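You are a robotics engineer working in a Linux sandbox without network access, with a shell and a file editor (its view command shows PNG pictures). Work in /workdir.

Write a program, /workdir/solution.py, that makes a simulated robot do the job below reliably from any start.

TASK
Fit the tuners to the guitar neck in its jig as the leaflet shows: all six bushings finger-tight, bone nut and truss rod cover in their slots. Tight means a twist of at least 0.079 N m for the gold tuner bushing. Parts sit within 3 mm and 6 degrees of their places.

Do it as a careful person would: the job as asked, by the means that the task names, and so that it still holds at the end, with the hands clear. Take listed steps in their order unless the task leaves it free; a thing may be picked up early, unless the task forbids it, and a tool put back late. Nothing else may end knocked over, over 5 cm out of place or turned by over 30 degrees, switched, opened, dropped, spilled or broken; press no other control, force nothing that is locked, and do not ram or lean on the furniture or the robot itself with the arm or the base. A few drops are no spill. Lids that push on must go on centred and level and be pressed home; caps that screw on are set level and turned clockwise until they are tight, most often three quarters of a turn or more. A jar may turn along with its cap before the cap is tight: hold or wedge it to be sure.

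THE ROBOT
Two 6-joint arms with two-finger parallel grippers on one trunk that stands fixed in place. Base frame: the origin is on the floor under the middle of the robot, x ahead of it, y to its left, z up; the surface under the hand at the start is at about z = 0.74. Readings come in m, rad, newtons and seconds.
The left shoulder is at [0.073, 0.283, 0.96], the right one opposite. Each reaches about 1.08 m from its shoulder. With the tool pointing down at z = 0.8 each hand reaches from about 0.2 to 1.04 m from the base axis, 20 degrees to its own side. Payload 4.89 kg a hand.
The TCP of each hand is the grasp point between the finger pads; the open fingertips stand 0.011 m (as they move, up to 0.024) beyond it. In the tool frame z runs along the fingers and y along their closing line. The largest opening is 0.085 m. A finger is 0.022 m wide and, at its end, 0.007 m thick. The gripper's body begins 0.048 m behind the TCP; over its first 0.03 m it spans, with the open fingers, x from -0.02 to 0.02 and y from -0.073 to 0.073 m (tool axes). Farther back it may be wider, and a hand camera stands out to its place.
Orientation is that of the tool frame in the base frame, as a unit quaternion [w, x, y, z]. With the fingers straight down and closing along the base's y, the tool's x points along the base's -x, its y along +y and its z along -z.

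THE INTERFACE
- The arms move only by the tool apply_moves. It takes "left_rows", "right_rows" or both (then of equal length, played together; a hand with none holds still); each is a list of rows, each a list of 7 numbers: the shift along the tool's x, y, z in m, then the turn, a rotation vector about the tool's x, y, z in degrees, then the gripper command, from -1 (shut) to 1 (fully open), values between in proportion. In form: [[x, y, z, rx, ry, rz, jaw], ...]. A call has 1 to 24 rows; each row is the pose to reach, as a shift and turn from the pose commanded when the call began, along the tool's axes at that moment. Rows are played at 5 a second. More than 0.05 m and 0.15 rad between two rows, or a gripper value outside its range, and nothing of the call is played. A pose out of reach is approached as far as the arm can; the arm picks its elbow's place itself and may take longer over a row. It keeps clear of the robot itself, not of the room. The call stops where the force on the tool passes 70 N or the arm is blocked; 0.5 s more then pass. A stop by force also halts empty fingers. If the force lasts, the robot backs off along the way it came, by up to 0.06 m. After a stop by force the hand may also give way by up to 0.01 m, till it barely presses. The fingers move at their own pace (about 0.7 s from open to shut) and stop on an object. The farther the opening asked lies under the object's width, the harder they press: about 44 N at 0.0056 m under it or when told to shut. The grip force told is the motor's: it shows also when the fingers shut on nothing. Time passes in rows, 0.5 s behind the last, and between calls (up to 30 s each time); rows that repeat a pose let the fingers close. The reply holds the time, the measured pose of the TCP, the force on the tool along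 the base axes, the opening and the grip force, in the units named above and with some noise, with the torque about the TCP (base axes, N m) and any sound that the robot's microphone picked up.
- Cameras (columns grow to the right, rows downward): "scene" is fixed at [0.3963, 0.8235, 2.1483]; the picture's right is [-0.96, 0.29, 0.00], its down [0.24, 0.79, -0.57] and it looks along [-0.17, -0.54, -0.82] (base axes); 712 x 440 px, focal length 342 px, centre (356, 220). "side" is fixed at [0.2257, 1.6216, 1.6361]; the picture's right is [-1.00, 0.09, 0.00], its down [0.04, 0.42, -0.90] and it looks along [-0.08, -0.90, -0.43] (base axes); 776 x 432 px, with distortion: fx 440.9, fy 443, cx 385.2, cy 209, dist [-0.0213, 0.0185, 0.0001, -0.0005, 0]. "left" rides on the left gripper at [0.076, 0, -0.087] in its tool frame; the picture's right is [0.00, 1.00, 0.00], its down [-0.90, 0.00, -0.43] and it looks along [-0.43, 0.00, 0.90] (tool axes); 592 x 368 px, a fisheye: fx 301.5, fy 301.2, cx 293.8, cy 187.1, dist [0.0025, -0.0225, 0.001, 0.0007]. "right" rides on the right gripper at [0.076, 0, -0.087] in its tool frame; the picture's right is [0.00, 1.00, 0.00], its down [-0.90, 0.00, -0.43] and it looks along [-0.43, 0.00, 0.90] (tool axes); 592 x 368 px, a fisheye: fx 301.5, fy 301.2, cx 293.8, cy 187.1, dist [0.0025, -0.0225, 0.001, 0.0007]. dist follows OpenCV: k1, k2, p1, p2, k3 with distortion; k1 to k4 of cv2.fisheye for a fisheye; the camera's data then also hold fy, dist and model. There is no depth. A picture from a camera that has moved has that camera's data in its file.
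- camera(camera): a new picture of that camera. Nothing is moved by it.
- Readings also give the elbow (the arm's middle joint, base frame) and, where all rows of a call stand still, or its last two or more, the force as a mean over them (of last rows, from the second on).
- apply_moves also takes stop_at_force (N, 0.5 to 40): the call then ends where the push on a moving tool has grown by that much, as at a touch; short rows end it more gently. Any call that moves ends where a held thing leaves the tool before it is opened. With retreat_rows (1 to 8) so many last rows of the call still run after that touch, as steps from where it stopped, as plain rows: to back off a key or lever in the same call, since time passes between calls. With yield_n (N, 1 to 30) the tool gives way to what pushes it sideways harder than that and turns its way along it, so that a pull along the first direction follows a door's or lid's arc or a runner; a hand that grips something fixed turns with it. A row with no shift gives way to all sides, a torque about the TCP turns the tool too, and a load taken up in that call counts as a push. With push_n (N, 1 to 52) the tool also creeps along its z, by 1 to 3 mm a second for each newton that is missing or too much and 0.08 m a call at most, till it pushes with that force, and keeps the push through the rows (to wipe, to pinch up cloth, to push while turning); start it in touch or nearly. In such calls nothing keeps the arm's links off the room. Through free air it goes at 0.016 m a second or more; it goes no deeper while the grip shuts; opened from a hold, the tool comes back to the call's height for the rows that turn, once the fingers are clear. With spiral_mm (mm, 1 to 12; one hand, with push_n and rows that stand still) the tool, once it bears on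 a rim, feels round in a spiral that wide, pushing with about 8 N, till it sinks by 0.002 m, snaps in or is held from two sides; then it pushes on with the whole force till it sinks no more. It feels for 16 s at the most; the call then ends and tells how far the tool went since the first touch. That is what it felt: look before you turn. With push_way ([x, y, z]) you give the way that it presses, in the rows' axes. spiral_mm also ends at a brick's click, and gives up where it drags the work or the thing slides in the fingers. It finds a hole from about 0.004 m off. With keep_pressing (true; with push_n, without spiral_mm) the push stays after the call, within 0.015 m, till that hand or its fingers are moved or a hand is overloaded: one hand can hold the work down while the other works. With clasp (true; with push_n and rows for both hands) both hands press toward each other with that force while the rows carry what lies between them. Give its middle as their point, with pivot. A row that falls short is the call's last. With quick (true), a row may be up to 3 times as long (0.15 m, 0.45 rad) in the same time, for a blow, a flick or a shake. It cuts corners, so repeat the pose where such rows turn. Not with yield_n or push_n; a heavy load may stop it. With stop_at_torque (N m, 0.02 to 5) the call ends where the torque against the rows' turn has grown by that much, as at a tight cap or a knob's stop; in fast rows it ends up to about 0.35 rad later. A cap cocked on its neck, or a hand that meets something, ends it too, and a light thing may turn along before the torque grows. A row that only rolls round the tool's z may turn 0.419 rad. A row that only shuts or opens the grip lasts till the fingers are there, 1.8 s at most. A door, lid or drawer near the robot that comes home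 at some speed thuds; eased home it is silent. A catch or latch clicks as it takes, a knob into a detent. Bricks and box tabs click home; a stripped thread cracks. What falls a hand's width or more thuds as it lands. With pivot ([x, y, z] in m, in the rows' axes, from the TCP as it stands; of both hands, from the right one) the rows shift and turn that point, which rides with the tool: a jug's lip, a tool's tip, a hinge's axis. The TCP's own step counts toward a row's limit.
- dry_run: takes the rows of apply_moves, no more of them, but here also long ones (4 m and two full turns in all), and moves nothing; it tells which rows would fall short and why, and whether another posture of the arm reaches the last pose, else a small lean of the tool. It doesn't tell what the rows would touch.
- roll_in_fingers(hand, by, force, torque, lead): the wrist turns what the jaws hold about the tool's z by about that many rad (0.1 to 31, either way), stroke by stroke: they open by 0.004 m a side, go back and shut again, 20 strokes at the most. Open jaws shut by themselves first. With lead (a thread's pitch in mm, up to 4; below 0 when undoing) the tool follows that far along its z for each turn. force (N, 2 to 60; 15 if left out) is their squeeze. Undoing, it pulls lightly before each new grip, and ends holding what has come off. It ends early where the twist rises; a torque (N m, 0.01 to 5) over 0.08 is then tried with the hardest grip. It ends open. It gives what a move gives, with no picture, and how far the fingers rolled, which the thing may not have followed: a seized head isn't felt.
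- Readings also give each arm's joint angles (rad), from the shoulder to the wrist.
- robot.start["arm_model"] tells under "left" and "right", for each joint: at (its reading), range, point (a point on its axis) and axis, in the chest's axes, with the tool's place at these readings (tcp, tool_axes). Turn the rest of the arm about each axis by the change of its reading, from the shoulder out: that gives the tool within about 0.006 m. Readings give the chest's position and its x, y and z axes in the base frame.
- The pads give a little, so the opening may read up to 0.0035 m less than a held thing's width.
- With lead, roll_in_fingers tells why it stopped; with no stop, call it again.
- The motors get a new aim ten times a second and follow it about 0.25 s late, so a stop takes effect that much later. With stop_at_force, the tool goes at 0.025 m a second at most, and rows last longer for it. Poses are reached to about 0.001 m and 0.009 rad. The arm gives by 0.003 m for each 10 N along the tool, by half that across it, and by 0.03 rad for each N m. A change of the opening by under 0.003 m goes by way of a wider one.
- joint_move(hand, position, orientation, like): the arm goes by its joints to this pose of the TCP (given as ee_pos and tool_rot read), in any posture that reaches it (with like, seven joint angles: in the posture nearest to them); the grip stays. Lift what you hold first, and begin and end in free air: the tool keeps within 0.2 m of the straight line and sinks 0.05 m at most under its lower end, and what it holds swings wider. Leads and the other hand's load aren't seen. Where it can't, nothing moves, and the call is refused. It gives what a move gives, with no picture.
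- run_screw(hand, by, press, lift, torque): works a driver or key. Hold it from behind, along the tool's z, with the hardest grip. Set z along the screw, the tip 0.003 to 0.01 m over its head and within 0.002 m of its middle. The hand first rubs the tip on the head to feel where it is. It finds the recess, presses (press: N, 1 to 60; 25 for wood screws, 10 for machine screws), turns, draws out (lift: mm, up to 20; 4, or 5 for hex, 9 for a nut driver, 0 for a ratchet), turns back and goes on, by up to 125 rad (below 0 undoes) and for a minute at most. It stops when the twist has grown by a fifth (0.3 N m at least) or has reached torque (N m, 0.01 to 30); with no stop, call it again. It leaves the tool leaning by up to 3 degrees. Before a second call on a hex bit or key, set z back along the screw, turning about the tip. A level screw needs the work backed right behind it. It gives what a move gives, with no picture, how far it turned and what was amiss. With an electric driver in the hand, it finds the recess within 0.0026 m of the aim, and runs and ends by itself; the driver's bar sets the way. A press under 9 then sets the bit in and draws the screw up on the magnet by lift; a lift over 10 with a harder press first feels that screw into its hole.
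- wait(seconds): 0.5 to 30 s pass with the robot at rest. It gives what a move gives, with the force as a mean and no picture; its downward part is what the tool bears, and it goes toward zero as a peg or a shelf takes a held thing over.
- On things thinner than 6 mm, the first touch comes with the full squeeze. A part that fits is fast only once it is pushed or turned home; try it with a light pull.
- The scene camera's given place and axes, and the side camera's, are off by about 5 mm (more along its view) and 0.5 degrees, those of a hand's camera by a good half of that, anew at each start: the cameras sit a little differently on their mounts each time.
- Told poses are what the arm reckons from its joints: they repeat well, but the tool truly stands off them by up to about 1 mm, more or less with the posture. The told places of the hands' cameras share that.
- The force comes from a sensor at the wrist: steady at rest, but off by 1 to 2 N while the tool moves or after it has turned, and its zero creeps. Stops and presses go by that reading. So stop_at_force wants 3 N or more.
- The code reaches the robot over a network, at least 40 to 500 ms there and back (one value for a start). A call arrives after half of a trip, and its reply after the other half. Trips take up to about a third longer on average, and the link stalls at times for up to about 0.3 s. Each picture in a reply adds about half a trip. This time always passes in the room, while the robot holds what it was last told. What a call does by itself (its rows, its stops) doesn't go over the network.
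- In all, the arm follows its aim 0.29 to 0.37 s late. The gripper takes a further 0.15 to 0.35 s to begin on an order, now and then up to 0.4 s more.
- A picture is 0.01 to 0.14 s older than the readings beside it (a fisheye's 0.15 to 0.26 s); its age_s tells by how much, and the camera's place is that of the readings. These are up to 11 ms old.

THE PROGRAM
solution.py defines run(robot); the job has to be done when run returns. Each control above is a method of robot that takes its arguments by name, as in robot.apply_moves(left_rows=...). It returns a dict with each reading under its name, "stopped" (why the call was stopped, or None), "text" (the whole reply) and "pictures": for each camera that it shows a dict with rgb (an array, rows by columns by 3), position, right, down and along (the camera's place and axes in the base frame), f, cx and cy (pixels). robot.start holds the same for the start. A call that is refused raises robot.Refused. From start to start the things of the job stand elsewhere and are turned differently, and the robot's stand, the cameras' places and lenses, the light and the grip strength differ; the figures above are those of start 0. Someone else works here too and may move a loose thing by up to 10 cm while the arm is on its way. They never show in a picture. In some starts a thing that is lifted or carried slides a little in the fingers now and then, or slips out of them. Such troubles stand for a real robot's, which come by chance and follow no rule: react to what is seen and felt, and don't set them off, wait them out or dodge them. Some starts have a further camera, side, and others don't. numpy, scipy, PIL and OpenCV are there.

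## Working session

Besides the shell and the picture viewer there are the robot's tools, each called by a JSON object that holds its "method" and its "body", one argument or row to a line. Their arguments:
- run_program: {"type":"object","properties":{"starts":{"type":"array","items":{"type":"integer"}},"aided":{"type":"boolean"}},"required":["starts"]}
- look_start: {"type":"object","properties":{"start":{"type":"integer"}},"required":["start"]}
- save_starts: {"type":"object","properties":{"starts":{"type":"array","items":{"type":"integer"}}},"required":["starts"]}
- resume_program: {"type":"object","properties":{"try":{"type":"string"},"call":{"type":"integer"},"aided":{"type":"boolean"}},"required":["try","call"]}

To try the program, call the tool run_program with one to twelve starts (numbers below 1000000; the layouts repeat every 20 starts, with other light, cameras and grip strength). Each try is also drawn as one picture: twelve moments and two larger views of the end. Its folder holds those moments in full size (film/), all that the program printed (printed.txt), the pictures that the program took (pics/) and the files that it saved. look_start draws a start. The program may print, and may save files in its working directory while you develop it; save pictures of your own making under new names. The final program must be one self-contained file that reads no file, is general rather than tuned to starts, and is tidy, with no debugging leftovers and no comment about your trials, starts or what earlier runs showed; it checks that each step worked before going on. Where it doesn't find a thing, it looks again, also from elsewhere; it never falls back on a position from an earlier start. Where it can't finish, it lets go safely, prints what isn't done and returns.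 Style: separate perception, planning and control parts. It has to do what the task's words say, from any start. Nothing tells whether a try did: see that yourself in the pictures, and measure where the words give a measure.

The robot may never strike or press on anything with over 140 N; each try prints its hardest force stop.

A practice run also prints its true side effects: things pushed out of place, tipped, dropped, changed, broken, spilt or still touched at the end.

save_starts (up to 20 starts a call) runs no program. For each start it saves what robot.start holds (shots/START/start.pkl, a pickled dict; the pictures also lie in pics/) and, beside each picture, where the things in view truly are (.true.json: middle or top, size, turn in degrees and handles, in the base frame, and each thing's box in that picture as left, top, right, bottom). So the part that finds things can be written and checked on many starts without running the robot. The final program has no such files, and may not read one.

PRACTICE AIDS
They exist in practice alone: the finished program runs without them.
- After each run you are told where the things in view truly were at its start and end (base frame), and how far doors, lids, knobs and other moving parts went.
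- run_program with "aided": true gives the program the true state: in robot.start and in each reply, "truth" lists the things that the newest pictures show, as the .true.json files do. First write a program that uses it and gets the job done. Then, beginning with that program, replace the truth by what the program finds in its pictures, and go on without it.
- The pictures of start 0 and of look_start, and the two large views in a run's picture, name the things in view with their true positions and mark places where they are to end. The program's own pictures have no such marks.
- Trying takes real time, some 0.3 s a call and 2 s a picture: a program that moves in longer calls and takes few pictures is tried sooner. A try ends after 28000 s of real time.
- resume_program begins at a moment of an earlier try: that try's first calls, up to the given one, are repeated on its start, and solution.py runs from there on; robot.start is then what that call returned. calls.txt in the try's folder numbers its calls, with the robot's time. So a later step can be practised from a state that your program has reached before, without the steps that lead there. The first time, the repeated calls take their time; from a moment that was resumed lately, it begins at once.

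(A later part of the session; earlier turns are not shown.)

```bash
cd /workdir; ls -la . src dev; wc -l src/*.py; cat dev/build.sh; cat dev/rec.py
```

```text
.:
total 76
drwxr-xr-x  9 agent agent  4096 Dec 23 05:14 .
drwxr-xr-x 22 root  root   4096 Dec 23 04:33 ..
drwxr-xr-x  2 agent agent  4096 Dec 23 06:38 dev
drwxr-xr-x  2 agent agent  4096 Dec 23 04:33 pics
drwxr-xr-x 39 agent agent  4096 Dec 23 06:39 runs
drwxr-xr-x 22 agent agent  4096 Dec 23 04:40 shots
-rw-r--r--  1 agent agent 40405 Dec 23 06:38 solution.py
drwxr-xr-x  2 agent agent  4096 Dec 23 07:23 src
drwxr-xr-x  3 agent agent  4096 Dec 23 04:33 start0
drwxr-xr-x  2 agent agent  4096 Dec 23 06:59 tmp

dev:
total 84
drwxr-xr-x 2 agent agent 4096 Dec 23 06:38 .
drwxr-xr-x 9 agent agent 4096 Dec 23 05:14 ..
-rw-r--r-- 1 agent agent 3020 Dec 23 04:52 base.py
-rwxr-xr-x 1 agent agent  130 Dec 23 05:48 build.sh
-rw-r--r-- 1 agent agent 2338 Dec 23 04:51 cam.py
-rw-r--r-- 1 agent agent 3579 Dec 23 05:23 d1.py
-rw-r--r-- 1 agent agent 4075 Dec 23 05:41 data.py
-rw-r--r-- 1 agent agent  424 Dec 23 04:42 e1.py
-rw-r--r-- 1 agent agent 2433 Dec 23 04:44 e2.py
-rw-r--r-- 1 agent agent  825 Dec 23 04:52 e3.py
-rw-r--r-- 1 agent agent 2142 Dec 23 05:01 e4.py
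-rw-r--r-- 1 agent agent 1248 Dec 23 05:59 rec.py
-rw-r--r-- 1 agent agent 1588 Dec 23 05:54 state38.py
-rw-r--r-- 1 agent agent 2320 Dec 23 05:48 x1.py
-rw-r--r-- 1 agent agent 1164 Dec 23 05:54 x2.py
-rw-r--r-- 1 agent agent 1348 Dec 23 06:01 x3.py
-rw-r--r-- 1 agent agent  560 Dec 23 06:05 x4.py
-rw-r--r-- 1 agent agent  542 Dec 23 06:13 x5.py
-rw-r--r-- 1 agent agent  816 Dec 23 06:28 x6.py
-rw-r--r-- 1 agent agent 2110 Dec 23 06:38 x7.py
-rw-r--r-- 1 agent agent 1203 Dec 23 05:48 x_common.py

src:
total 116
drwxr-xr-x 2 agent agent  4096 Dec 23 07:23 .
drwxr-xr-x 9 agent agent  4096 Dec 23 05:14 ..
-rw-r--r-- 1 agent agent  3025 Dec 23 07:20 a_geometry.py
-rw-r--r-- 1 agent agent 10087 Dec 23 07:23 b_shapes.py
-rw-r--r-- 1 agent agent  7117 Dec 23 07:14 c_view.py
-rw-r--r-- 1 agent agent  6064 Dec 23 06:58 d1_fit.py
-rw-r--r-- 1 agent agent  6576 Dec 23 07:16 d2_bench.py
-rw-r--r-- 1 agent agent  5877 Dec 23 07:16 d3_parts.py
-rw-r--r-- 1 agent agent  6596 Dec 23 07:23 d4_model.py
-rw-r--r-- 1 agent agent  3723 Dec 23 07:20 e_arm.py
-rw-r--r-- 1 agent agent 12687 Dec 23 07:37 f_plan.py
-rw-r--r-- 1 agent agent  4955 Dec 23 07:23 g_hand.py
-rw-r--r-- 1 agent agent 20066 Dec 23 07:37 h_job.py
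-rw-r--r-- 1 agent agent  2692 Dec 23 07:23 i_run.py
  100 src/a_geometry.py
  184 src/b_shapes.py
  147 src/c_view.py
  116 src/d1_fit.py
  124 src/d2_bench.py
  116 src/d3_parts.py
  121 src/d4_model.py
   71 src/e_arm.py
  237 src/f_plan.py
  111 src/g_hand.py
  412 src/h_job.py
   66 src/i_run.py
 1805 total
#!/bin/bash
cd /workdir; cat src/*.py dev/rec.py "$@" > solution.py; python -c "import ast;ast.parse(open('solution.py').read())"

import pickle, time as _time
class Rec:
    """development only: records what each picture was taken with"""
    def __init__(s,robot):
        s._r=robot; s.start=dict(robot.start); s.start['pictures']=dict(s.start.get('pictures',{}))
        for h in('left','right'):
            if h not in s.start['pictures']: s.start['pictures'][h]=robot.camera(camera=h)['pictures'][h]
        pass; s.Refused=robot.Refused; s.last=dict(robot.start); s.log=[]; s.tag=''; s.truth=robot.start.get('truth'); s.n=0
    def __getattr__(s,name):
        f=getattr(s._r,name)
        def g(**kw):
            r=f(**kw); s.n+=1
            if name=='camera':
                d={k:v for k,v in s.last.items() if k not in('pictures','arm_model','text','truth')}
                d.update(side=kw['camera'],tag=s.tag,truth=r.get('truth'),call=s.n,pic={k:v for k,v in r['pictures'][kw['camera']].items() if k!='rgb'})
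                s.truth=r.get('truth'); s.log.append(d); pickle.dump(s.log,open('log.pkl','wb'))
            elif name!='dry_run':
                s.last=r
                if 'out of reach' in r['text'] or 'short' in r['text']: print('REACH',s.n,[l for l in r['text'].split('\n') if 'reach' in l or 'short' in l])
            return r
        return g
```

```bash
cd /workdir; cat src/a_geometry.py src/b_shapes.py
```

```text
"""Fits six tuners, the neck, six bushings, the bone nut and the truss rod cover, in the leaflet's order.

Parts of this file: geometry, the shapes of the things, perception, planning, control, and the job itself.
Lengths are in metres unless a name or a comment says otherwise.
"""
import functools
import heapq
import itertools

import cv2
import numpy as np
from scipy.optimize import least_squares
from scipy.spatial import ConvexHull
from scipy.spatial.transform import Rotation

# ======================================================================================================================
# Geometry
# ======================================================================================================================

MM = 0.001
X, Y, Z = np.eye(3)
DOWN = np.diag([-1.0, 1.0, -1.0])  # the tool with its fingers down and its camera toward the robot


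def unit(v):
    v = np.asarray(v, float)
    return v / (np.linalg.norm(v, axis=-1, keepdims=True) + 1e-12)


def spin(vector):
    """The rotation matrix of a rotation vector."""
    return cv2.Rodrigues(np.asarray(vector, float))[0]


def turn(axis, degrees):
    return spin(unit(axis) * np.radians(degrees))


def spin_of(matrix):
    return Rotation.from_matrix(matrix).as_rotvec()


def angle_between(a, b):
    return float(np.degrees(np.arctan2(np.linalg.norm(np.cross(a, b)), np.dot(a, b))))


def swing(a, b):
    """The smallest rotation that takes direction a to direction b."""
    axis = np.cross(a, b)
    return turn(axis if np.linalg.norm(axis) > 1e-9 else X, angle_between(a, b))


def mm(*values):
    return np.array(values, float) * MM


class Pose:
    """A place and an orientation. a @ b chains poses; a(points) takes points out of the frame a."""

    def __init__(self, p=(0, 0, 0), R=np.eye(3)):
        self.p, self.R = np.array(p, float), np.array(R, float)

    def __matmul__(self, other):
        return Pose(self(other.p), self.R @ other.R)

    def __call__(self, points):
        return np.asarray(points, float) @ self.R.T + self.p

    def local(self, points):
        return (np.asarray(points, float) - self.p) @ self.R

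    def inverse(self):
        return Pose(-self.p @ self.R, self.R.T)

    def shifted(self, vector):
        return Pose(self.p + vector, self.R)

    def backed(self, distance):
        return self.shifted(-distance * self.R[:, 2])

    def turned(self, matrix, about=None):
        about = self.p if about is None else about
        return Pose(about + matrix @ (self.p - about), matrix @ self.R)

    def gap(self, other):
        """How far another pose is, in metres and in degrees."""
        return np.linalg.norm(other.p - self.p), np.degrees(np.linalg.norm(spin_of(self.R.T @ other.R)))

    @property
    def yaw(self):
        level = swing(self.R[:, 2], Z) @ self.R
        return float(np.degrees(np.arctan2(level[1, 0], level[0, 0])))

    @property
    def tilt(self):
        return angle_between(self.R[:, 2], Z)


def upright(p, yaw=0.0):
    return Pose(p, turn(Z, yaw))


# ======================================================================================================================
# The shapes of the things (their measures in mm)
# ======================================================================================================================

TABLE = 0.74
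WIDEST = 0.085


def oval(width, length=None, centre=(0, 0), count=24, fullness=2.0):
    angles = np.arange(count) * 2 * np.pi / count
    ring = np.column_stack([np.cos(angles), np.sin(angles)])
    ring /= np.linalg.norm(ring, ord=fullness, axis=1, keepdims=True)
    return ring * (width / 2, (length or width) / 2) + centre


def oblong(width, length, radius=0.0, centre=(0, 0)):
    corners = []
    for quarter, signs in enumerate([(1, 1), (-1, 1), (-1, -1), (1, -1)]):
        for angle in np.radians(90 * quarter + np.linspace(0, 90, 5 if radius else 1)):
            corners.append(np.multiply(signs, [width / 2 - radius, length / 2 - radius])
                           + radius * np.array([np.cos(angle), np.sin(angle)]))
    return np.array(corners) + centre


def at_height(outline, height):
    return np.column_stack([outline, np.full(len(outline), height)])


def prism(outline, low, high):
    return np.vstack([at_height(outline, low), at_height(outline, high)])


def box(xs, ys, zs):
    return np.array(list(itertools.product(xs, ys, zs)), float)


class Solid:
    """A convex body, given by its corners."""

    def __init__(self, corners):
        self.hull = ConvexHull(np.asarray(corners) * MM)
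        self.corners = self.hull.points[self.hull.vertices]
        self.planes = np.unique(self.hull.equations.round(7), axis=0)

    def crossed(self, points, rays):
        """Which of the rays from these points pass through the body."""
        height = points @ self.planes[:, :3].T + self.planes[:, 3] + 0.1 * MM
        slope = rays @ self.planes[:, :3].T
        reach = -height / np.where(np.abs(slope) < 1e-9, 1e-9, slope)
        enter = np.where(slope < -1e-9, reach, 0).max(1)
        return np.where(slope > -1e-9, reach, np.inf).min(1) > enter

    def edges(self):
        """The ends of each edge and the normals of the two faces that meet in it."""
        hull = self.hull
        for face, neighbours in enumerate(hull.neighbors):
            for corner, other in enumerate(neighbours):
                first, second = hull.equations[[face, other], :3]
                if other > face and first @ second < 0.9999:
                    yield *hull.points[np.delete(hull.simplices[face], corner)], first, second

    def skin(self, spacing):
        """Points spread over the surface, with the corners among them."""
        points = [self.corners]
        for triangle in self.hull.points[self.hull.simplices]:
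            count = int(np.linalg.norm(triangle - np.roll(triangle, 1, 0), axis=1).max() / spacing) + 1
            a, b = np.nonzero(np.add.outer(np.arange(count + 1), np.arange(count + 1)) <= count)
            points.append(np.column_stack([a, b, count - a - b]) / count @ triangle)
        points = np.vstack(points)
        return np.vstack([self.corners, points[np.unique(np.round(points / spacing), axis=0, return_index=True)[1]]])


class Shape:
    """Convex bodies and lines drawn on them, with points spread along the edges that a camera may see."""

    def __init__(self, name, bodies, lines=(), spacing=1.5):
        self.name, self.solids = name, [Solid(corners) for corners in bodies]
        self.corners = np.vstack([solid.corners for solid in self.solids])
        self.middle = (self.corners.min(0) + self.corners.max(0)) / 2
        self.radius = np.linalg.norm(self.corners - self.middle, axis=1).max()
        edges = [(*edge, index) for index, solid in enumerate(self.solids) for edge in solid.edges()]
        for line, facing in lines:
            edges += [(a * MM, b * MM, facing, facing, -1) for a, b in zip(line, np.roll(line, -1, 0))]
        rows = []
        for a, b, first, second, index in edges:
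            count = max(1, round(np.linalg.norm(b - a) / (spacing * MM)))
            rows += [(a + (b - a) * (k + 0.5) / count, (b - a) / count, first, second, index) for k in range(count)]
        self.points, self.steps, self.first, self.second, self.owner = (np.array(column) for column in zip(*rows))
        self.sharp = (np.sum(self.first * self.second, 1) < 0.72) | (self.owner < 0)
        skins = [solid.skin(max(self.radius / 16, 2 * MM)) for solid in self.solids]
        self.skin, self.skin_owner = np.vstack(skins), np.repeat(range(len(skins)), [len(skin) for skin in skins])

    def bodies(self, pose):
        return [pose(solid.corners) for solid in self.solids]

    def visible(self, eye):
        """The indices of the edge points seen from a place in the shape's frame, and which of them are outline."""
        rays = eye - self.points
        first, second = np.sum(self.first * rays, 1) > 0, np.sum(self.second * rays, 1) > 0
        chosen = np.flatnonzero((first != second) | (first & self.sharp))
        for index, solid in enumerate(self.solids):
            hidden = solid.crossed(self.points[chosen], unit(rays[chosen])) & (self.owner[chosen] != index)
            chosen = chosen[~hidden]
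        return chosen, (first != second)[chosen]


# A tuner stands on its body, with its post up along z and its button toward -y.
TUNER = Shape("tuner", [
    np.vstack([prism(oblong(20, 22, 3.5), 0, 2), at_height(oblong(19.3, 21.3, 3.3), 12)]),
    prism(oval(9), 12, 19),
    np.vstack([prism(oval(6), 19, 38.5), at_height(oval(4), 40)]),
    prism(oval(4, count=12, centre=(0, 8)), 10.5, 22) @ np.array([[1, 0, 0], [0, 0, 1], [0, -1, 0]]),
    np.vstack([prism(oval(20.6, 16.2, (0, -29.5), fullness=2.25), 7, 9),
               prism(oval(18.4, 14, (0, -29.5), fullness=2.25), 5, 11)])])

# A bushing stands on its sleeve, with its hexagon up and two of the flats across y.
BUSHING = Shape("bushing", [prism(oval(9), 0, 3), prism(oval(15), 3, 4.2), prism(oval(13.6, count=6), 4.2, 11)],
                [(at_height(oval(7), 11), Z), (at_height(oval(7), 0), -Z)], spacing=1.0)

# The nut is long along y, with the slots for the strings across its top.
NUT = Shape("nut", [prism(oblong(6, 43), 0, 8)], [(at_height(oblong(6, 1.4, centre=(0, y)), 8), Z)
                                                  for y in np.arange(-17.5, 18, 7)])

# The cover stands on its tab and is long along x.
COVER = Shape("cover", [prism(oblong(17, 7), 0, 6),
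                        np.vstack([prism(oval(38, 24, count=36, fullness=2.2), 6, 8.5),
                                   prism(oval(35, 21, count=36, fullness=2.2), 6, 10)])])

# The jig's frame lies amid the pockets on top of the blue block, the neck's amid the holes on top of the headstock.
# In both, x runs away from the heel. The board under the neck has the frame that the neck has on it.
HOLES = np.array([(along, across, 0) for along in (-38, 0, 38) for across in (-21, 21)]) * MM
BLOCK = Shape("block", [prism(oblong(124, 76), -21, 0)],
              [(at_height(oblong(21.3, 23.3, 3, hole[:2] / MM), 0), Z) for hole in HOLES], spacing=2.5)
JIG = Shape("jig", [box((-591, 79), (-62, 62), (-33, -21)), prism(oblong(124, 76), -21, 0),
                    box((-591, -485), (-50, 50), (-21, 23))], spacing=50)
NECK = Shape("neck", [np.vstack([box((-60, 71), (-37.5, 37.5), (-14, 0)), box((-90,), (-22, 22), (-14, 0))]),
                      box((-104, -89), (-22, 22), (-14, 7.5)),
                      np.vstack([box((-104,), (-22, 22), (-14, 10.5)), box((-571,), (-29, 29), (-14, 10.5))])], spacing=50)
BOARD = Shape("board", [box((-591, 79), (-45, 45), (-38, -26)), box((-40, 0), (-36, 36), (-26, -14)),
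                        box((-571, -440), (-36, 36), (-26, -14))], spacing=50)

# The tray's frame is the middle of its red top. It bears six pegs, two rails and the nut's stand.
TRAY_TOP = Shape("tray", [prism(oblong(320, 146), -10, 0)], [(at_height(oblong(312, 138), 0), Z)], spacing=4)
NUT_STAND, WORK_PLACE = mm(-136, 36, 4), mm(60, -80, 0)
TRAY = Shape("tray", [prism(oblong(320, 146), -10, 0), prism(oblong(8, 26, centre=NUT_STAND[:2] / MM), 0, 4),
                      *(prism(oblong(5, 28, centre=(x, -37)), 0, 7) for x in (-143.5, -128.5)),
                      *(prism(oval(5, centre=(x, y), count=8), 0, 8) for x in (-92, -46) for y in (-46, 0, 46))], spacing=50)


def fingertip(opening):
    """How far the fingertips stand beyond the TCP."""
    return (24.4 - 13.8 * ((opening / MM - 8) / 77) ** 2) * MM


def hand_bodies(opening):
    """The hand as convex bodies in the tool's frame, in mm: its fingers, its palm, and what lies behind them."""
    inner, tip = opening / MM / 2, fingertip(opening) / MM
    fingers, palm = [], [box((-20, 20), (-45, 45), (-80, -52))]
    for side in ((1, -1, 1), (1, 1, 1)):
        fingers += [box((-11, 11), (inner, inner + 7), (tip - 38, tip)) * side,
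                    box((-11, 11), (inner + 7, inner + 14), (tip - 46, tip - 6)) * side]
        palm.append(np.vstack([box((-18, 18), (inner + 6, inner + 33), (tip - 44,)),
                               box((-20, 20), (12, 64 + inner / 4), (-52, -75))]) * side)
    return fingers, palm, [prism(oval(80, count=12), -200, -95), box((-56, -20), (-15, 15), (-120, -83)),
                           box((20, 98), (-18, 18), (-115, -83))]


@functools.cache
def hand_skin(millimetres):
    """Points on the hand's surface at an opening."""
    return np.vstack([Solid(body).skin(spacing) for bodies, spacing in zip(hand_bodies(millimetres * MM), mm(3, 7, 9))
                      for body in bodies])


# Where the parts go, in the jig's frame. A bushing's seat is where it comes to rest on its post before it is turned.
HEADSTOCK = Pose(mm(0, 0, 22))
SEATS = {TUNER: [upright(hole - mm(0, 0, 4), 180 * (hole[1] > 0)) for hole in HOLES],
         BUSHING: [HEADSTOCK.shifted(hole + mm(0, 0, 3)) for hole in HOLES],
         NUT: [HEADSTOCK @ upright(mm(-101, 0, 4), 180)],
         COVER: [HEADSTOCK @ Pose(mm(-69, 0, -6))]}
THREAD, PITCH = 6 * MM, 1 * MM
TORQUE = 0.16  # N m, twice what counts as tight
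```

```bash
cd /workdir; cat src/c_view.py src/d1_fit.py src/d2_bench.py
```

```text
# ======================================================================================================================
# Perception
# ======================================================================================================================

class Camera:
    """Where a hand's camera sits on its tool."""

    def __init__(self, picture, tool):
        axes = Rotation.from_matrix(np.column_stack([picture[key] for key in ("right", "down", "along")]))
        self.mount = tool.inverse() @ Pose(picture["position"], axes.as_matrix())


class View:
    """One picture of a hand's camera, with the pose of the tool when it was taken."""

    def __init__(self, picture, tool, opening, camera):
        self.rgb, self.tool, self.opening, self.camera = picture["rgb"], tool, opening, camera
        self.focal = np.array([picture["f"], picture["fy"]])
        self.centre = np.array([picture["cx"], picture["cy"]])
        self.dist = np.array(picture["dist"])

    @property
    def pose(self):
        return self.tool @ self.camera.mount

    def bend(self, angle):
        k, square = self.dist, angle * angle
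        return 1 + square * (k[0] + square * (k[1] + square * (k[2] + square * k[3])))

    def project(self, points):
        q = self.pose.local(points)
        radius = np.hypot(q[..., 0], q[..., 1]) + 1e-12
        angle = np.minimum(np.arctan2(radius, q[..., 2]), 1.5)
        return q[..., :2] * (angle * self.bend(angle) / radius)[..., None] * self.focal + self.centre

    def rays(self, pixels):
        flat = (np.asarray(pixels, float) - self.centre) / self.focal
        radius = np.linalg.norm(flat, axis=-1) + 1e-12
        angle = radius
        for _ in range(6):
            angle = radius / self.bend(angle)
        side = flat * (np.sin(angle) / radius)[..., None]
        return np.concatenate([side, np.cos(angle)[..., None]], -1) @ self.pose.R.T

    def hit(self, pixels, height):
        """Where the rays of pixels meet a level plane."""
        rays, eye = self.rays(pixels), self.pose.p
        return eye + rays * ((height - eye[2]) / np.minimum(rays[..., 2], -1e-3))[..., None]

    def paint(self, bodies):
        """The pixels that convex bodies cover."""
        mask = np.zeros(self.rgb.shape[:2], np.uint8)
        for corners in bodies:
            cv2.fillConvexPoly(mask, cv2.convexHull(np.round(self.project(corners) * 8).astype(np.int32)), 1, shift=3)
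        return mask

    def free(self):
        """1 for the pixels that show the room, 0 for the hand's own fingers and the picture's border."""
        mask = self.paint(self.tool(body * MM) for bodies in hand_bodies(self.opening)[:2] for body in bodies)
        rows, columns = np.indices(mask.shape)
        mask[np.hypot(columns - self.centre[0], rows - self.centre[1]) > 1.0 * self.focal[0]] = 1
        mask[:2], mask[-2:] = 1, 1
        return 1 - mask

    def slopes(self):
        """The picture's relative change along its columns and its rows, for each of three mixes of colours."""
        smooth = cv2.GaussianBlur(self.rgb.astype(np.float32), (0, 0), 0.8)
        level = cv2.GaussianBlur(smooth, (0, 0), 3.0) + 14
        mixes = np.array([[0.33, 0.34, 0.33], [1.1, -1.1, 0], [0.4, 0.4, -0.8]], np.float32).T
        return [(cv2.Sobel(smooth, -1, *way, scale=1 / 8) / level) @ mixes for way in ((1, 0), (0, 1))]

    def gold(self):
        """From 0 to 1: how much each pixel looks like brass, in shade or in glare."""
        (red, blue), green = tints(self.rgb), self.rgb[..., 1].copy()
        yellow = (np.clip((-blue - 0.5) / 0.35, 0, 1) * (red < 0.75)).astype(np.float32)
        glint = cv2.morphologyEx(yellow, cv2.MORPH_CLOSE, disc(4)) * (green > 1.15 * cv2.medianBlur(green, 61))
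        return np.max([yellow, glint, np.clip((green - 215.0) / 25, 0, 1)], axis=0).astype(np.float32)

    def contrast(self, pixels, normals):
        """How sharply the picture changes at pixels across the given normals, less its change along the edge."""
        columns, rows = (sample(slope, pixels) for slope in self.slopes)
        across = np.linalg.norm(columns * normals[..., :1] + rows * normals[..., 1:], axis=-1)
        along = np.linalg.norm(columns * normals[..., 1:] - rows * normals[..., :1], axis=-1)
        return np.maximum(across - along, 0)


def disc(radius):
    return (np.hypot(*np.ogrid[-radius:radius + 1, -radius:radius + 1]) <= radius + 0.3).astype(np.uint8)


def sample(image, pixels, method=cv2.INTER_LINEAR):
    """An image's values at pixels that lie between its own."""
    grid = np.asarray(pixels, np.float32)
    values = cv2.remap(image, grid if grid.ndim == 3 else grid.reshape(-1, 1, 2), None, method)
    return values.reshape(*grid.shape[:-1], *image.shape[2:])


class Flat:
    """A view redrawn as a map of a plane: its columns run along the frame's x and its rows along its y."""

    def __init__(self, view, frame, size, pitch):
        self.frame, self.pitch = frame, pitch
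        self.half = np.round(np.array(size) / pitch / 2).astype(int)
        rows, columns = np.indices(2 * self.half[::-1] + 1)
        self.points = self.point(np.dstack([columns, rows]))
        self.pixels = view.project(self.points)
        self.free = sample(view.free, self.pixels, cv2.INTER_NEAREST) > 0
        self.rgb = sample(view.rgb, self.pixels, cv2.INTER_CUBIC).astype(np.float32)

    def point(self, cells):
        flat = (np.asarray(cells) - self.half) * self.pitch
        return self.frame(np.concatenate([flat, np.zeros_like(flat[..., :1])], -1))

    def cell(self, points):
        return self.frame.local(points)[..., :2] / self.pitch + self.half


def tints(rgb):
    """How red and how blue colours are beside their green, as logarithms."""
    red, green, blue = np.moveaxis(np.log(np.maximum(rgb, 0) + 4.0), -1, 0)
    return red - green, blue - green


class Relief:
    """The heights of convex bodies over the bench, on a grid round a place."""

    def __init__(self, bodies, centre, half=0.3, pitch=MM):
        self.corner, self.pitch, self.margins = np.asarray(centre)[:2] - half, pitch, {}
        self.grid = np.full((int(2 * half / pitch),) * 2, TABLE, np.float32)
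        for corners in sorted(bodies, key=lambda corners: corners[:, 2].max()):
            outline = cv2.convexHull(np.round((corners[:, :2] - self.corner) / pitch * 8).astype(np.int32))
            cv2.fillConvexPoly(self.grid, outline, float(corners[:, 2].max()), shift=3)

    def gap(self, points, margin=0):
        """How far points stand above the bodies at the least, with these widened (or narrowed) by so many cells."""
        if margin not in self.margins:
            self.margins[margin] = (cv2.dilate if margin > 0 else cv2.erode)(self.grid, disc(abs(margin)))
        columns, rows = np.clip((points[:, :2] - self.corner) / self.pitch + 0.5, 0, len(self.grid) - 1).astype(int).T
        return float((points[:, 2] - self.margins[margin][rows, columns]).min())

    def height(self, place):
        return place[2] - self.gap(np.array([place]))


# ---- Fitting a shape to the edges in pictures

def trace(view, shape, pose):
    """The edge points of a shape that a view shows: their places, pixels, normals, and lengths in pixels."""
    chosen, outline = shape.visible(pose.local(view.pose.p))
    points, steps = pose(shape.points[chosen]), shape.steps[chosen] @ pose.R.T
    pixels, ahead = view.project(np.stack([points, points + steps]))
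    lengths = np.linalg.norm(ahead - pixels, axis=1) * np.where(outline, 1.0, 0.7)
    normals = unit((ahead - pixels) @ [[0, 1], [-1, 0]])
    shown = sample(view.free, pixels, cv2.INTER_NEAREST) > 0
    return points[shown], pixels[shown], normals[shown], lengths[shown]


def belief(contrast):
    """From 0 to 1: how sure an edge of that contrast is."""
    return contrast ** 2 / (contrast ** 2 + 0.03 ** 2)


def agreement(view, shape, pose):
    """The mean belief in a shape's edges in a view, and their whole length in pixels."""
    _, pixels, normals, lengths = trace(view, shape, pose)
    if len(pixels) < 8:
        return 0.0, 0.0
    offsets = np.linspace(-2, 2, 17)
    contrast = view.contrast(pixels + offsets[:, None, None] * normals, normals[None])
    beliefs = belief(contrast.max(0)) * np.exp(-(offsets[contrast.argmax(0)] / 0.9) ** 2 / 2)
    return float(np.average(beliefs, weights=lengths)), float(lengths.sum())


def evidence(views, shape, pose):
    """Grows with each edge of the shape that the views show, and falls with each that they do not."""
    score = sum((mean - 0.3) * length for mean, length in (agreement(view, shape, pose) for view in views))
    if shape is BUSHING:
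        score += sum(np.sum(2 * brass(view, pose) - 1) for view in views) / 4
    return score


def brass(view, pose):
    """How golden the pixels are that a bushing at this pose would cover, its bore left out."""
    eye = pose.local(view.pose.p)
    mask = view.paint(BUSHING.bodies(pose)) & view.free
    if not 0 < eye[2] < 11 * MM:
        mask &= 1 - view.paint([pose(at_height(oval(7), 11 * (eye[2] > 0)) * MM)])
    return view.gold[mask > 0]


def refine(views, shape, pose, reaches=(3, 2, 1.5, 1.5), give=(5, 5, 5, 15, 15, 15), axes=np.eye(3), about=None):
    """Draws a pose onto the edges near it. give: its leeway along and about the given axes, in mm and degrees."""
    scale = np.concatenate([np.array(give[:3]) * MM, np.radians(give[3:])])
    about = shape.middle if about is None else about
    moved = np.zeros(6)
    for reach in reaches:
        offsets = np.linspace(-reach, reach, 13)
        slopes, misses, weights = [], [], []
        for view in views:
            points, pixels, normals, lengths = trace(view, shape, pose)
            if len(points) < 8:
                continue
            contrast = view.contrast(pixels + offsets[:, None, None] * normals, normals[None])
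            pull = (contrast * np.exp(-(offsets / reach) ** 2 / 2)[:, None]) ** 4 + 1e-16
            nudged = view.project(points + 0.1 * MM * axes.T[:, None])
            shifts = np.sum((nudged - pixels) * normals, -1).T / (0.1 * MM)
            slopes.append(np.hstack([shifts, np.cross((points - pose(about)) @ axes, shifts)]) * scale)
            misses.append(offsets @ pull / pull.sum(0))
            weights.append(lengths * belief(contrast.max(0)) / 3)
        if not slopes:
            break
        slopes, misses, weights = np.vstack(slopes), np.concatenate(misses), np.concatenate(weights)
        step, trust = np.zeros(6), weights
        for _ in range(3):
            step = np.linalg.solve(slopes.T * trust @ slopes + np.eye(6), slopes.T * trust @ misses - moved)
            trust = weights / (1 + ((misses - slopes @ step) / (0.4 * reach)) ** 2)
        moved += step
        pose = pose.turned(spin(axes @ (step * scale)[3:]), pose(about)).shifted(axes @ (step * scale)[:3])
    return pose


def search(view, shape, turns, place, radius, keep=6):
    """Slides the shape, in each of the given turns, over the picture round a place; returns its best poses."""
    centre, eye = view.project(place), view.pose.p
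    scale = view.focal[0] / np.linalg.norm(place - eye)
    stride = 2 if shape.radius * scale > 25 else 1
    span = int(radius * scale / stride) + 1
    half = span * stride + int(shape.radius * scale * 1.5) + 4
    patch = np.dstack(np.indices((2 * half + 1,) * 2)[::-1]) - half + centre
    angles = np.arange(8) * np.pi / 8
    maps = np.array([cv2.GaussianBlur(belief(view.contrast(patch, np.array([np.cos(a), np.sin(a)], np.float32))),
                                      (0, 0), 0.7 * stride) for a in angles])
    maps = np.where(sample(view.free, patch, cv2.INTER_NEAREST), maps - 0.2, 0).astype(np.float32)
    windows = np.lib.stride_tricks.sliding_window_view(maps, (2 * span * stride + 1,) * 2, axis=(1, 2))
    found = []
    for matrix in turns:
        pose = Pose(place - matrix @ shape.middle, matrix)
        _, pixels, normals, lengths = trace(view, shape, pose)
        if len(pixels) < 8:
            continue
        picks = np.searchsorted(np.cumsum(lengths), (np.arange(70) + 0.5) / 70 * lengths.sum())
        columns, rows = np.clip(np.round(pixels[picks] - centre).astype(int) + half - span * stride,
                                0, windows.shape[1] - 1).T
        bins = np.round(np.arctan2(normals[picks, 1], normals[picks, 0]) / np.pi * 8).astype(int) % 8
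        scores = windows[bins, rows, columns, ::stride, ::stride].mean(0) * lengths.sum()
        row, column = np.unravel_index(scores.argmax(), scores.shape)
        spot = view.hit(centre + (np.array([column, row]) - span) * stride, place[2])
        found.append((scores.max(), pose.shifted(spot - place)))
    best = []
    for _, pose in sorted(found, key=lambda entry: -entry[0]):
        if len(best) < keep and not any(alike(shape, pose, other, 3 * MM, 17) for other in best):
            best.append(pose)
    return best


def alike(shape, first, second, distance, degrees):
    return (np.linalg.norm(first(shape.middle) - second(shape.middle)) < distance
            and first.gap(second)[1] < degrees)


# ---- The large things on the bench

def largest_patch(views, frame, size, test):
    """The places on a plane of the largest patch whose colours pass a test in most of the views that show it."""
    flats = [Flat(view, frame, size, 2 * MM) for view in views]
    votes = sum(flat.free * np.where(test(flat.rgb, view), 1.0, -0.9) for view, flat in zip(views, flats))
    mask = cv2.morphologyEx((votes > 0).astype(np.uint8), cv2.MORPH_OPEN, np.ones((5, 5), np.uint8))
    count, labels, stats, _ = cv2.connectedComponentsWithStats(mask)
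    if count < 2:
        return np.zeros((0, 3))
    return flats[0].point(np.argwhere(labels == 1 + stats[1:, cv2.CC_STAT_AREA].argmax())[:, ::-1])


def rectangle(points):
    """The pose of the smallest level rectangle round points, with its x along the longer sides, and its measures."""
    centre, sides, yaw = cv2.minAreaRect((points[:, :2] / MM).astype(np.float32))
    return upright([*mm(*centre), points[0, 2]], yaw + 90 * (sides[0] < sides[1])), mm(max(sides), min(sides))


def find_slab(views, height, test, measures):
    """The pose of a level rectangle of a colour and of about the given measures, or None."""
    points = largest_patch(views, Pose([0.7, 0, height]), (0.9, 1.2), test)
    if len(points) < 50:
        return None
    pose, found = rectangle(points)
    return pose if np.abs(found - measures).max() < 25 * MM else None


def facing(pose, direction):
    """A pose or the same turned half round, whichever has its x nearer to a direction."""
    return pose if pose.R[:, 0] @ direction > 0 else pose @ upright((0, 0, 0), 180)


def fit_slab(views, shape, pose, reaches=(8, 6, 4, 2, 1.5, 1.5), rise=3.0):
    """Draws a level shape onto its edges. Returns its pose, or None if the views do not bear it out."""
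    pose = refine(views, shape, pose, reaches, (5, 5, rise, 0.01, 0.01, 3), about=np.zeros(3))
    means, lengths = np.array([agreement(view, shape, pose) for view in views]).T
    return pose if means @ lengths > 0.35 * lengths.sum() > 0 else None


def find_leaflet(views, around):
    """The leaflet, a card that leans back from its foot, as a stair of boxes."""
    paper = largest_patch(views, Pose([*around[:2], TABLE]), (0.9, 1.0),
                          lambda rgb, view: rgb[..., 2] > 1.55 * np.percentile(view.rgb[..., 2], 75))
    if len(paper) < 2000:
        return []
    outline = paper[ConvexHull(paper[:, :2]).vertices]
    sides = np.roll(outline, -1, 0) - outline
    foot = np.argmax(-sides[:, 1] * (np.abs(sides[:, 0]) < 0.7 * np.abs(sides[:, 1])))
    frame = upright(outline[foot], np.degrees(np.arctan2(sides[foot, 0], -sides[foot, 1])))
    depth, along, _ = frame.local(paper).T / MM
    ends = along[depth < 40].min() - 10, along[depth < 40].max() + 10
    return [frame(box((height / 1.6 - 15, 220), ends, (0, height)) * MM) for height in range(20, 300, 20)]


def ring_map(flat):
    """High where the map shows the bright ring of a tuner hole."""
    half = int(8.5 * MM / flat.pitch)
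    radius = np.hypot(*np.mgrid[-half:half + 1, -half:half + 1]) * flat.pitch / MM
    bands = [np.exp(-0.5 * ((radius - middle) / 0.45) ** 2) for middle in (5.7, 7.1, 4.2)]
    kernel = sum(share * band / band.sum() for share, band in zip((1, -0.75, -0.25), bands))
    return cv2.filter2D(np.log(flat.rgb[..., :2].sum(2) + 20), -1, kernel.astype(np.float32)) * flat.free


def find_headstock(views, around, size, turns):
    """Searches the views for the six rings, in a level area round a pose. Returns the headstock's pose or None."""
    flats = [Flat(view, around, size, 0.7 * MM) for view in views]
    rings = sum(cv2.dilate(np.clip(ring_map(flat), 0, 0.25), np.ones((4, 4), np.uint8)) for flat in flats)
    rings = (rings / np.maximum(sum(flat.free * 1.0 for flat in flats), 1)).astype(np.float32)
    best = (0.0, None)
    for degrees in turns:
        shifts = np.round(HOLES @ turn(Z, degrees).T / flats[0].pitch).astype(int)
        score = np.sort([np.roll(rings, (-y, -x), (0, 1)) for x, y, _ in shifts], axis=0)[:4].mean(0)
        if score.max() > best[0]:
            cell = np.unravel_index(score.argmax(), score.shape)[::-1]
            best = (score.max(), Pose(flats[0].point(cell), around.R @ turn(Z, degrees)))
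    return best[1] if best[0] > 0.03 else None


def ring_pixels(view, neck, reach):
    """For each hole's ring that a view shows within reach of its expected place: its number and its pixel."""
    flat = Flat(view, neck, (0.096 + 2 * reach, 0.062 + 2 * reach), 0.25 * MM)
    rings, span, found = ring_map(flat), int(reach / flat.pitch), []
    for number, (column, row) in enumerate(np.round(flat.cell(neck(HOLES))).astype(int)):
        window = rings[row - span:row + span + 1, column - span:column + span + 1]
        down, right = np.unravel_index(window.argmax(), window.shape)
        row, column = row - span + down, column - span + right
        if window.max() > 0.1 and max(abs(down - span), abs(right - span)) < span:
            near = rings[row - 1:row + 2, column - 1:column + 2]
            fine = [(line[2] - line[0]) / (2 * (2 * line[1] - line[0] - line[2]) + 1e-9) for line in (near[1], near[:, 1])]
            found.append((number, view.project(flat.point(np.add([column, row], fine)))))
    return found


def fit_headstock(views, neck, give=(9, 9, 9, 0, 0, 9), camera=None):
    """The neck's pose from its six rings; with a camera, that camera's place on its tool as well.

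    give is the leeway along and about the neck's axes, in mm and degrees. Returns None if the rings do not agree.
    """
    scale = np.concatenate([mm(*give[:3]), np.radians(give[3:]), mm(3, 3, 8), np.radians([0.5, 0.5, 0.5])])
    mount, values = camera.mount if camera else None, np.zeros(12 if camera else 6)

    def apply(values):
        change = values * scale[:len(values)]
        if camera:
            camera.mount = mount @ Pose(change[6:9], spin(change[9:]))
        return neck @ Pose(change[:3], spin(change[3:6]))

    def misses(values):
        holes = apply(values)(HOLES)
        return np.concatenate([view.project(holes[number]) - pixel for view, number, pixel in seen] + [0.3 * values])

    for reach in mm(9, 4, 2):
        seen = [(view, *ring) for view in views for ring in ring_pixels(view, apply(values), reach)]
        if len(seen) < (15 if camera else 4):
            break
        values = least_squares(misses, values, loss="soft_l1", f_scale=0.4).x
    else:
        if np.median(np.abs(misses(values)[:2 * len(seen)])) < 0.5:
            return apply(values)
    apply(0 * values)
    return None
```

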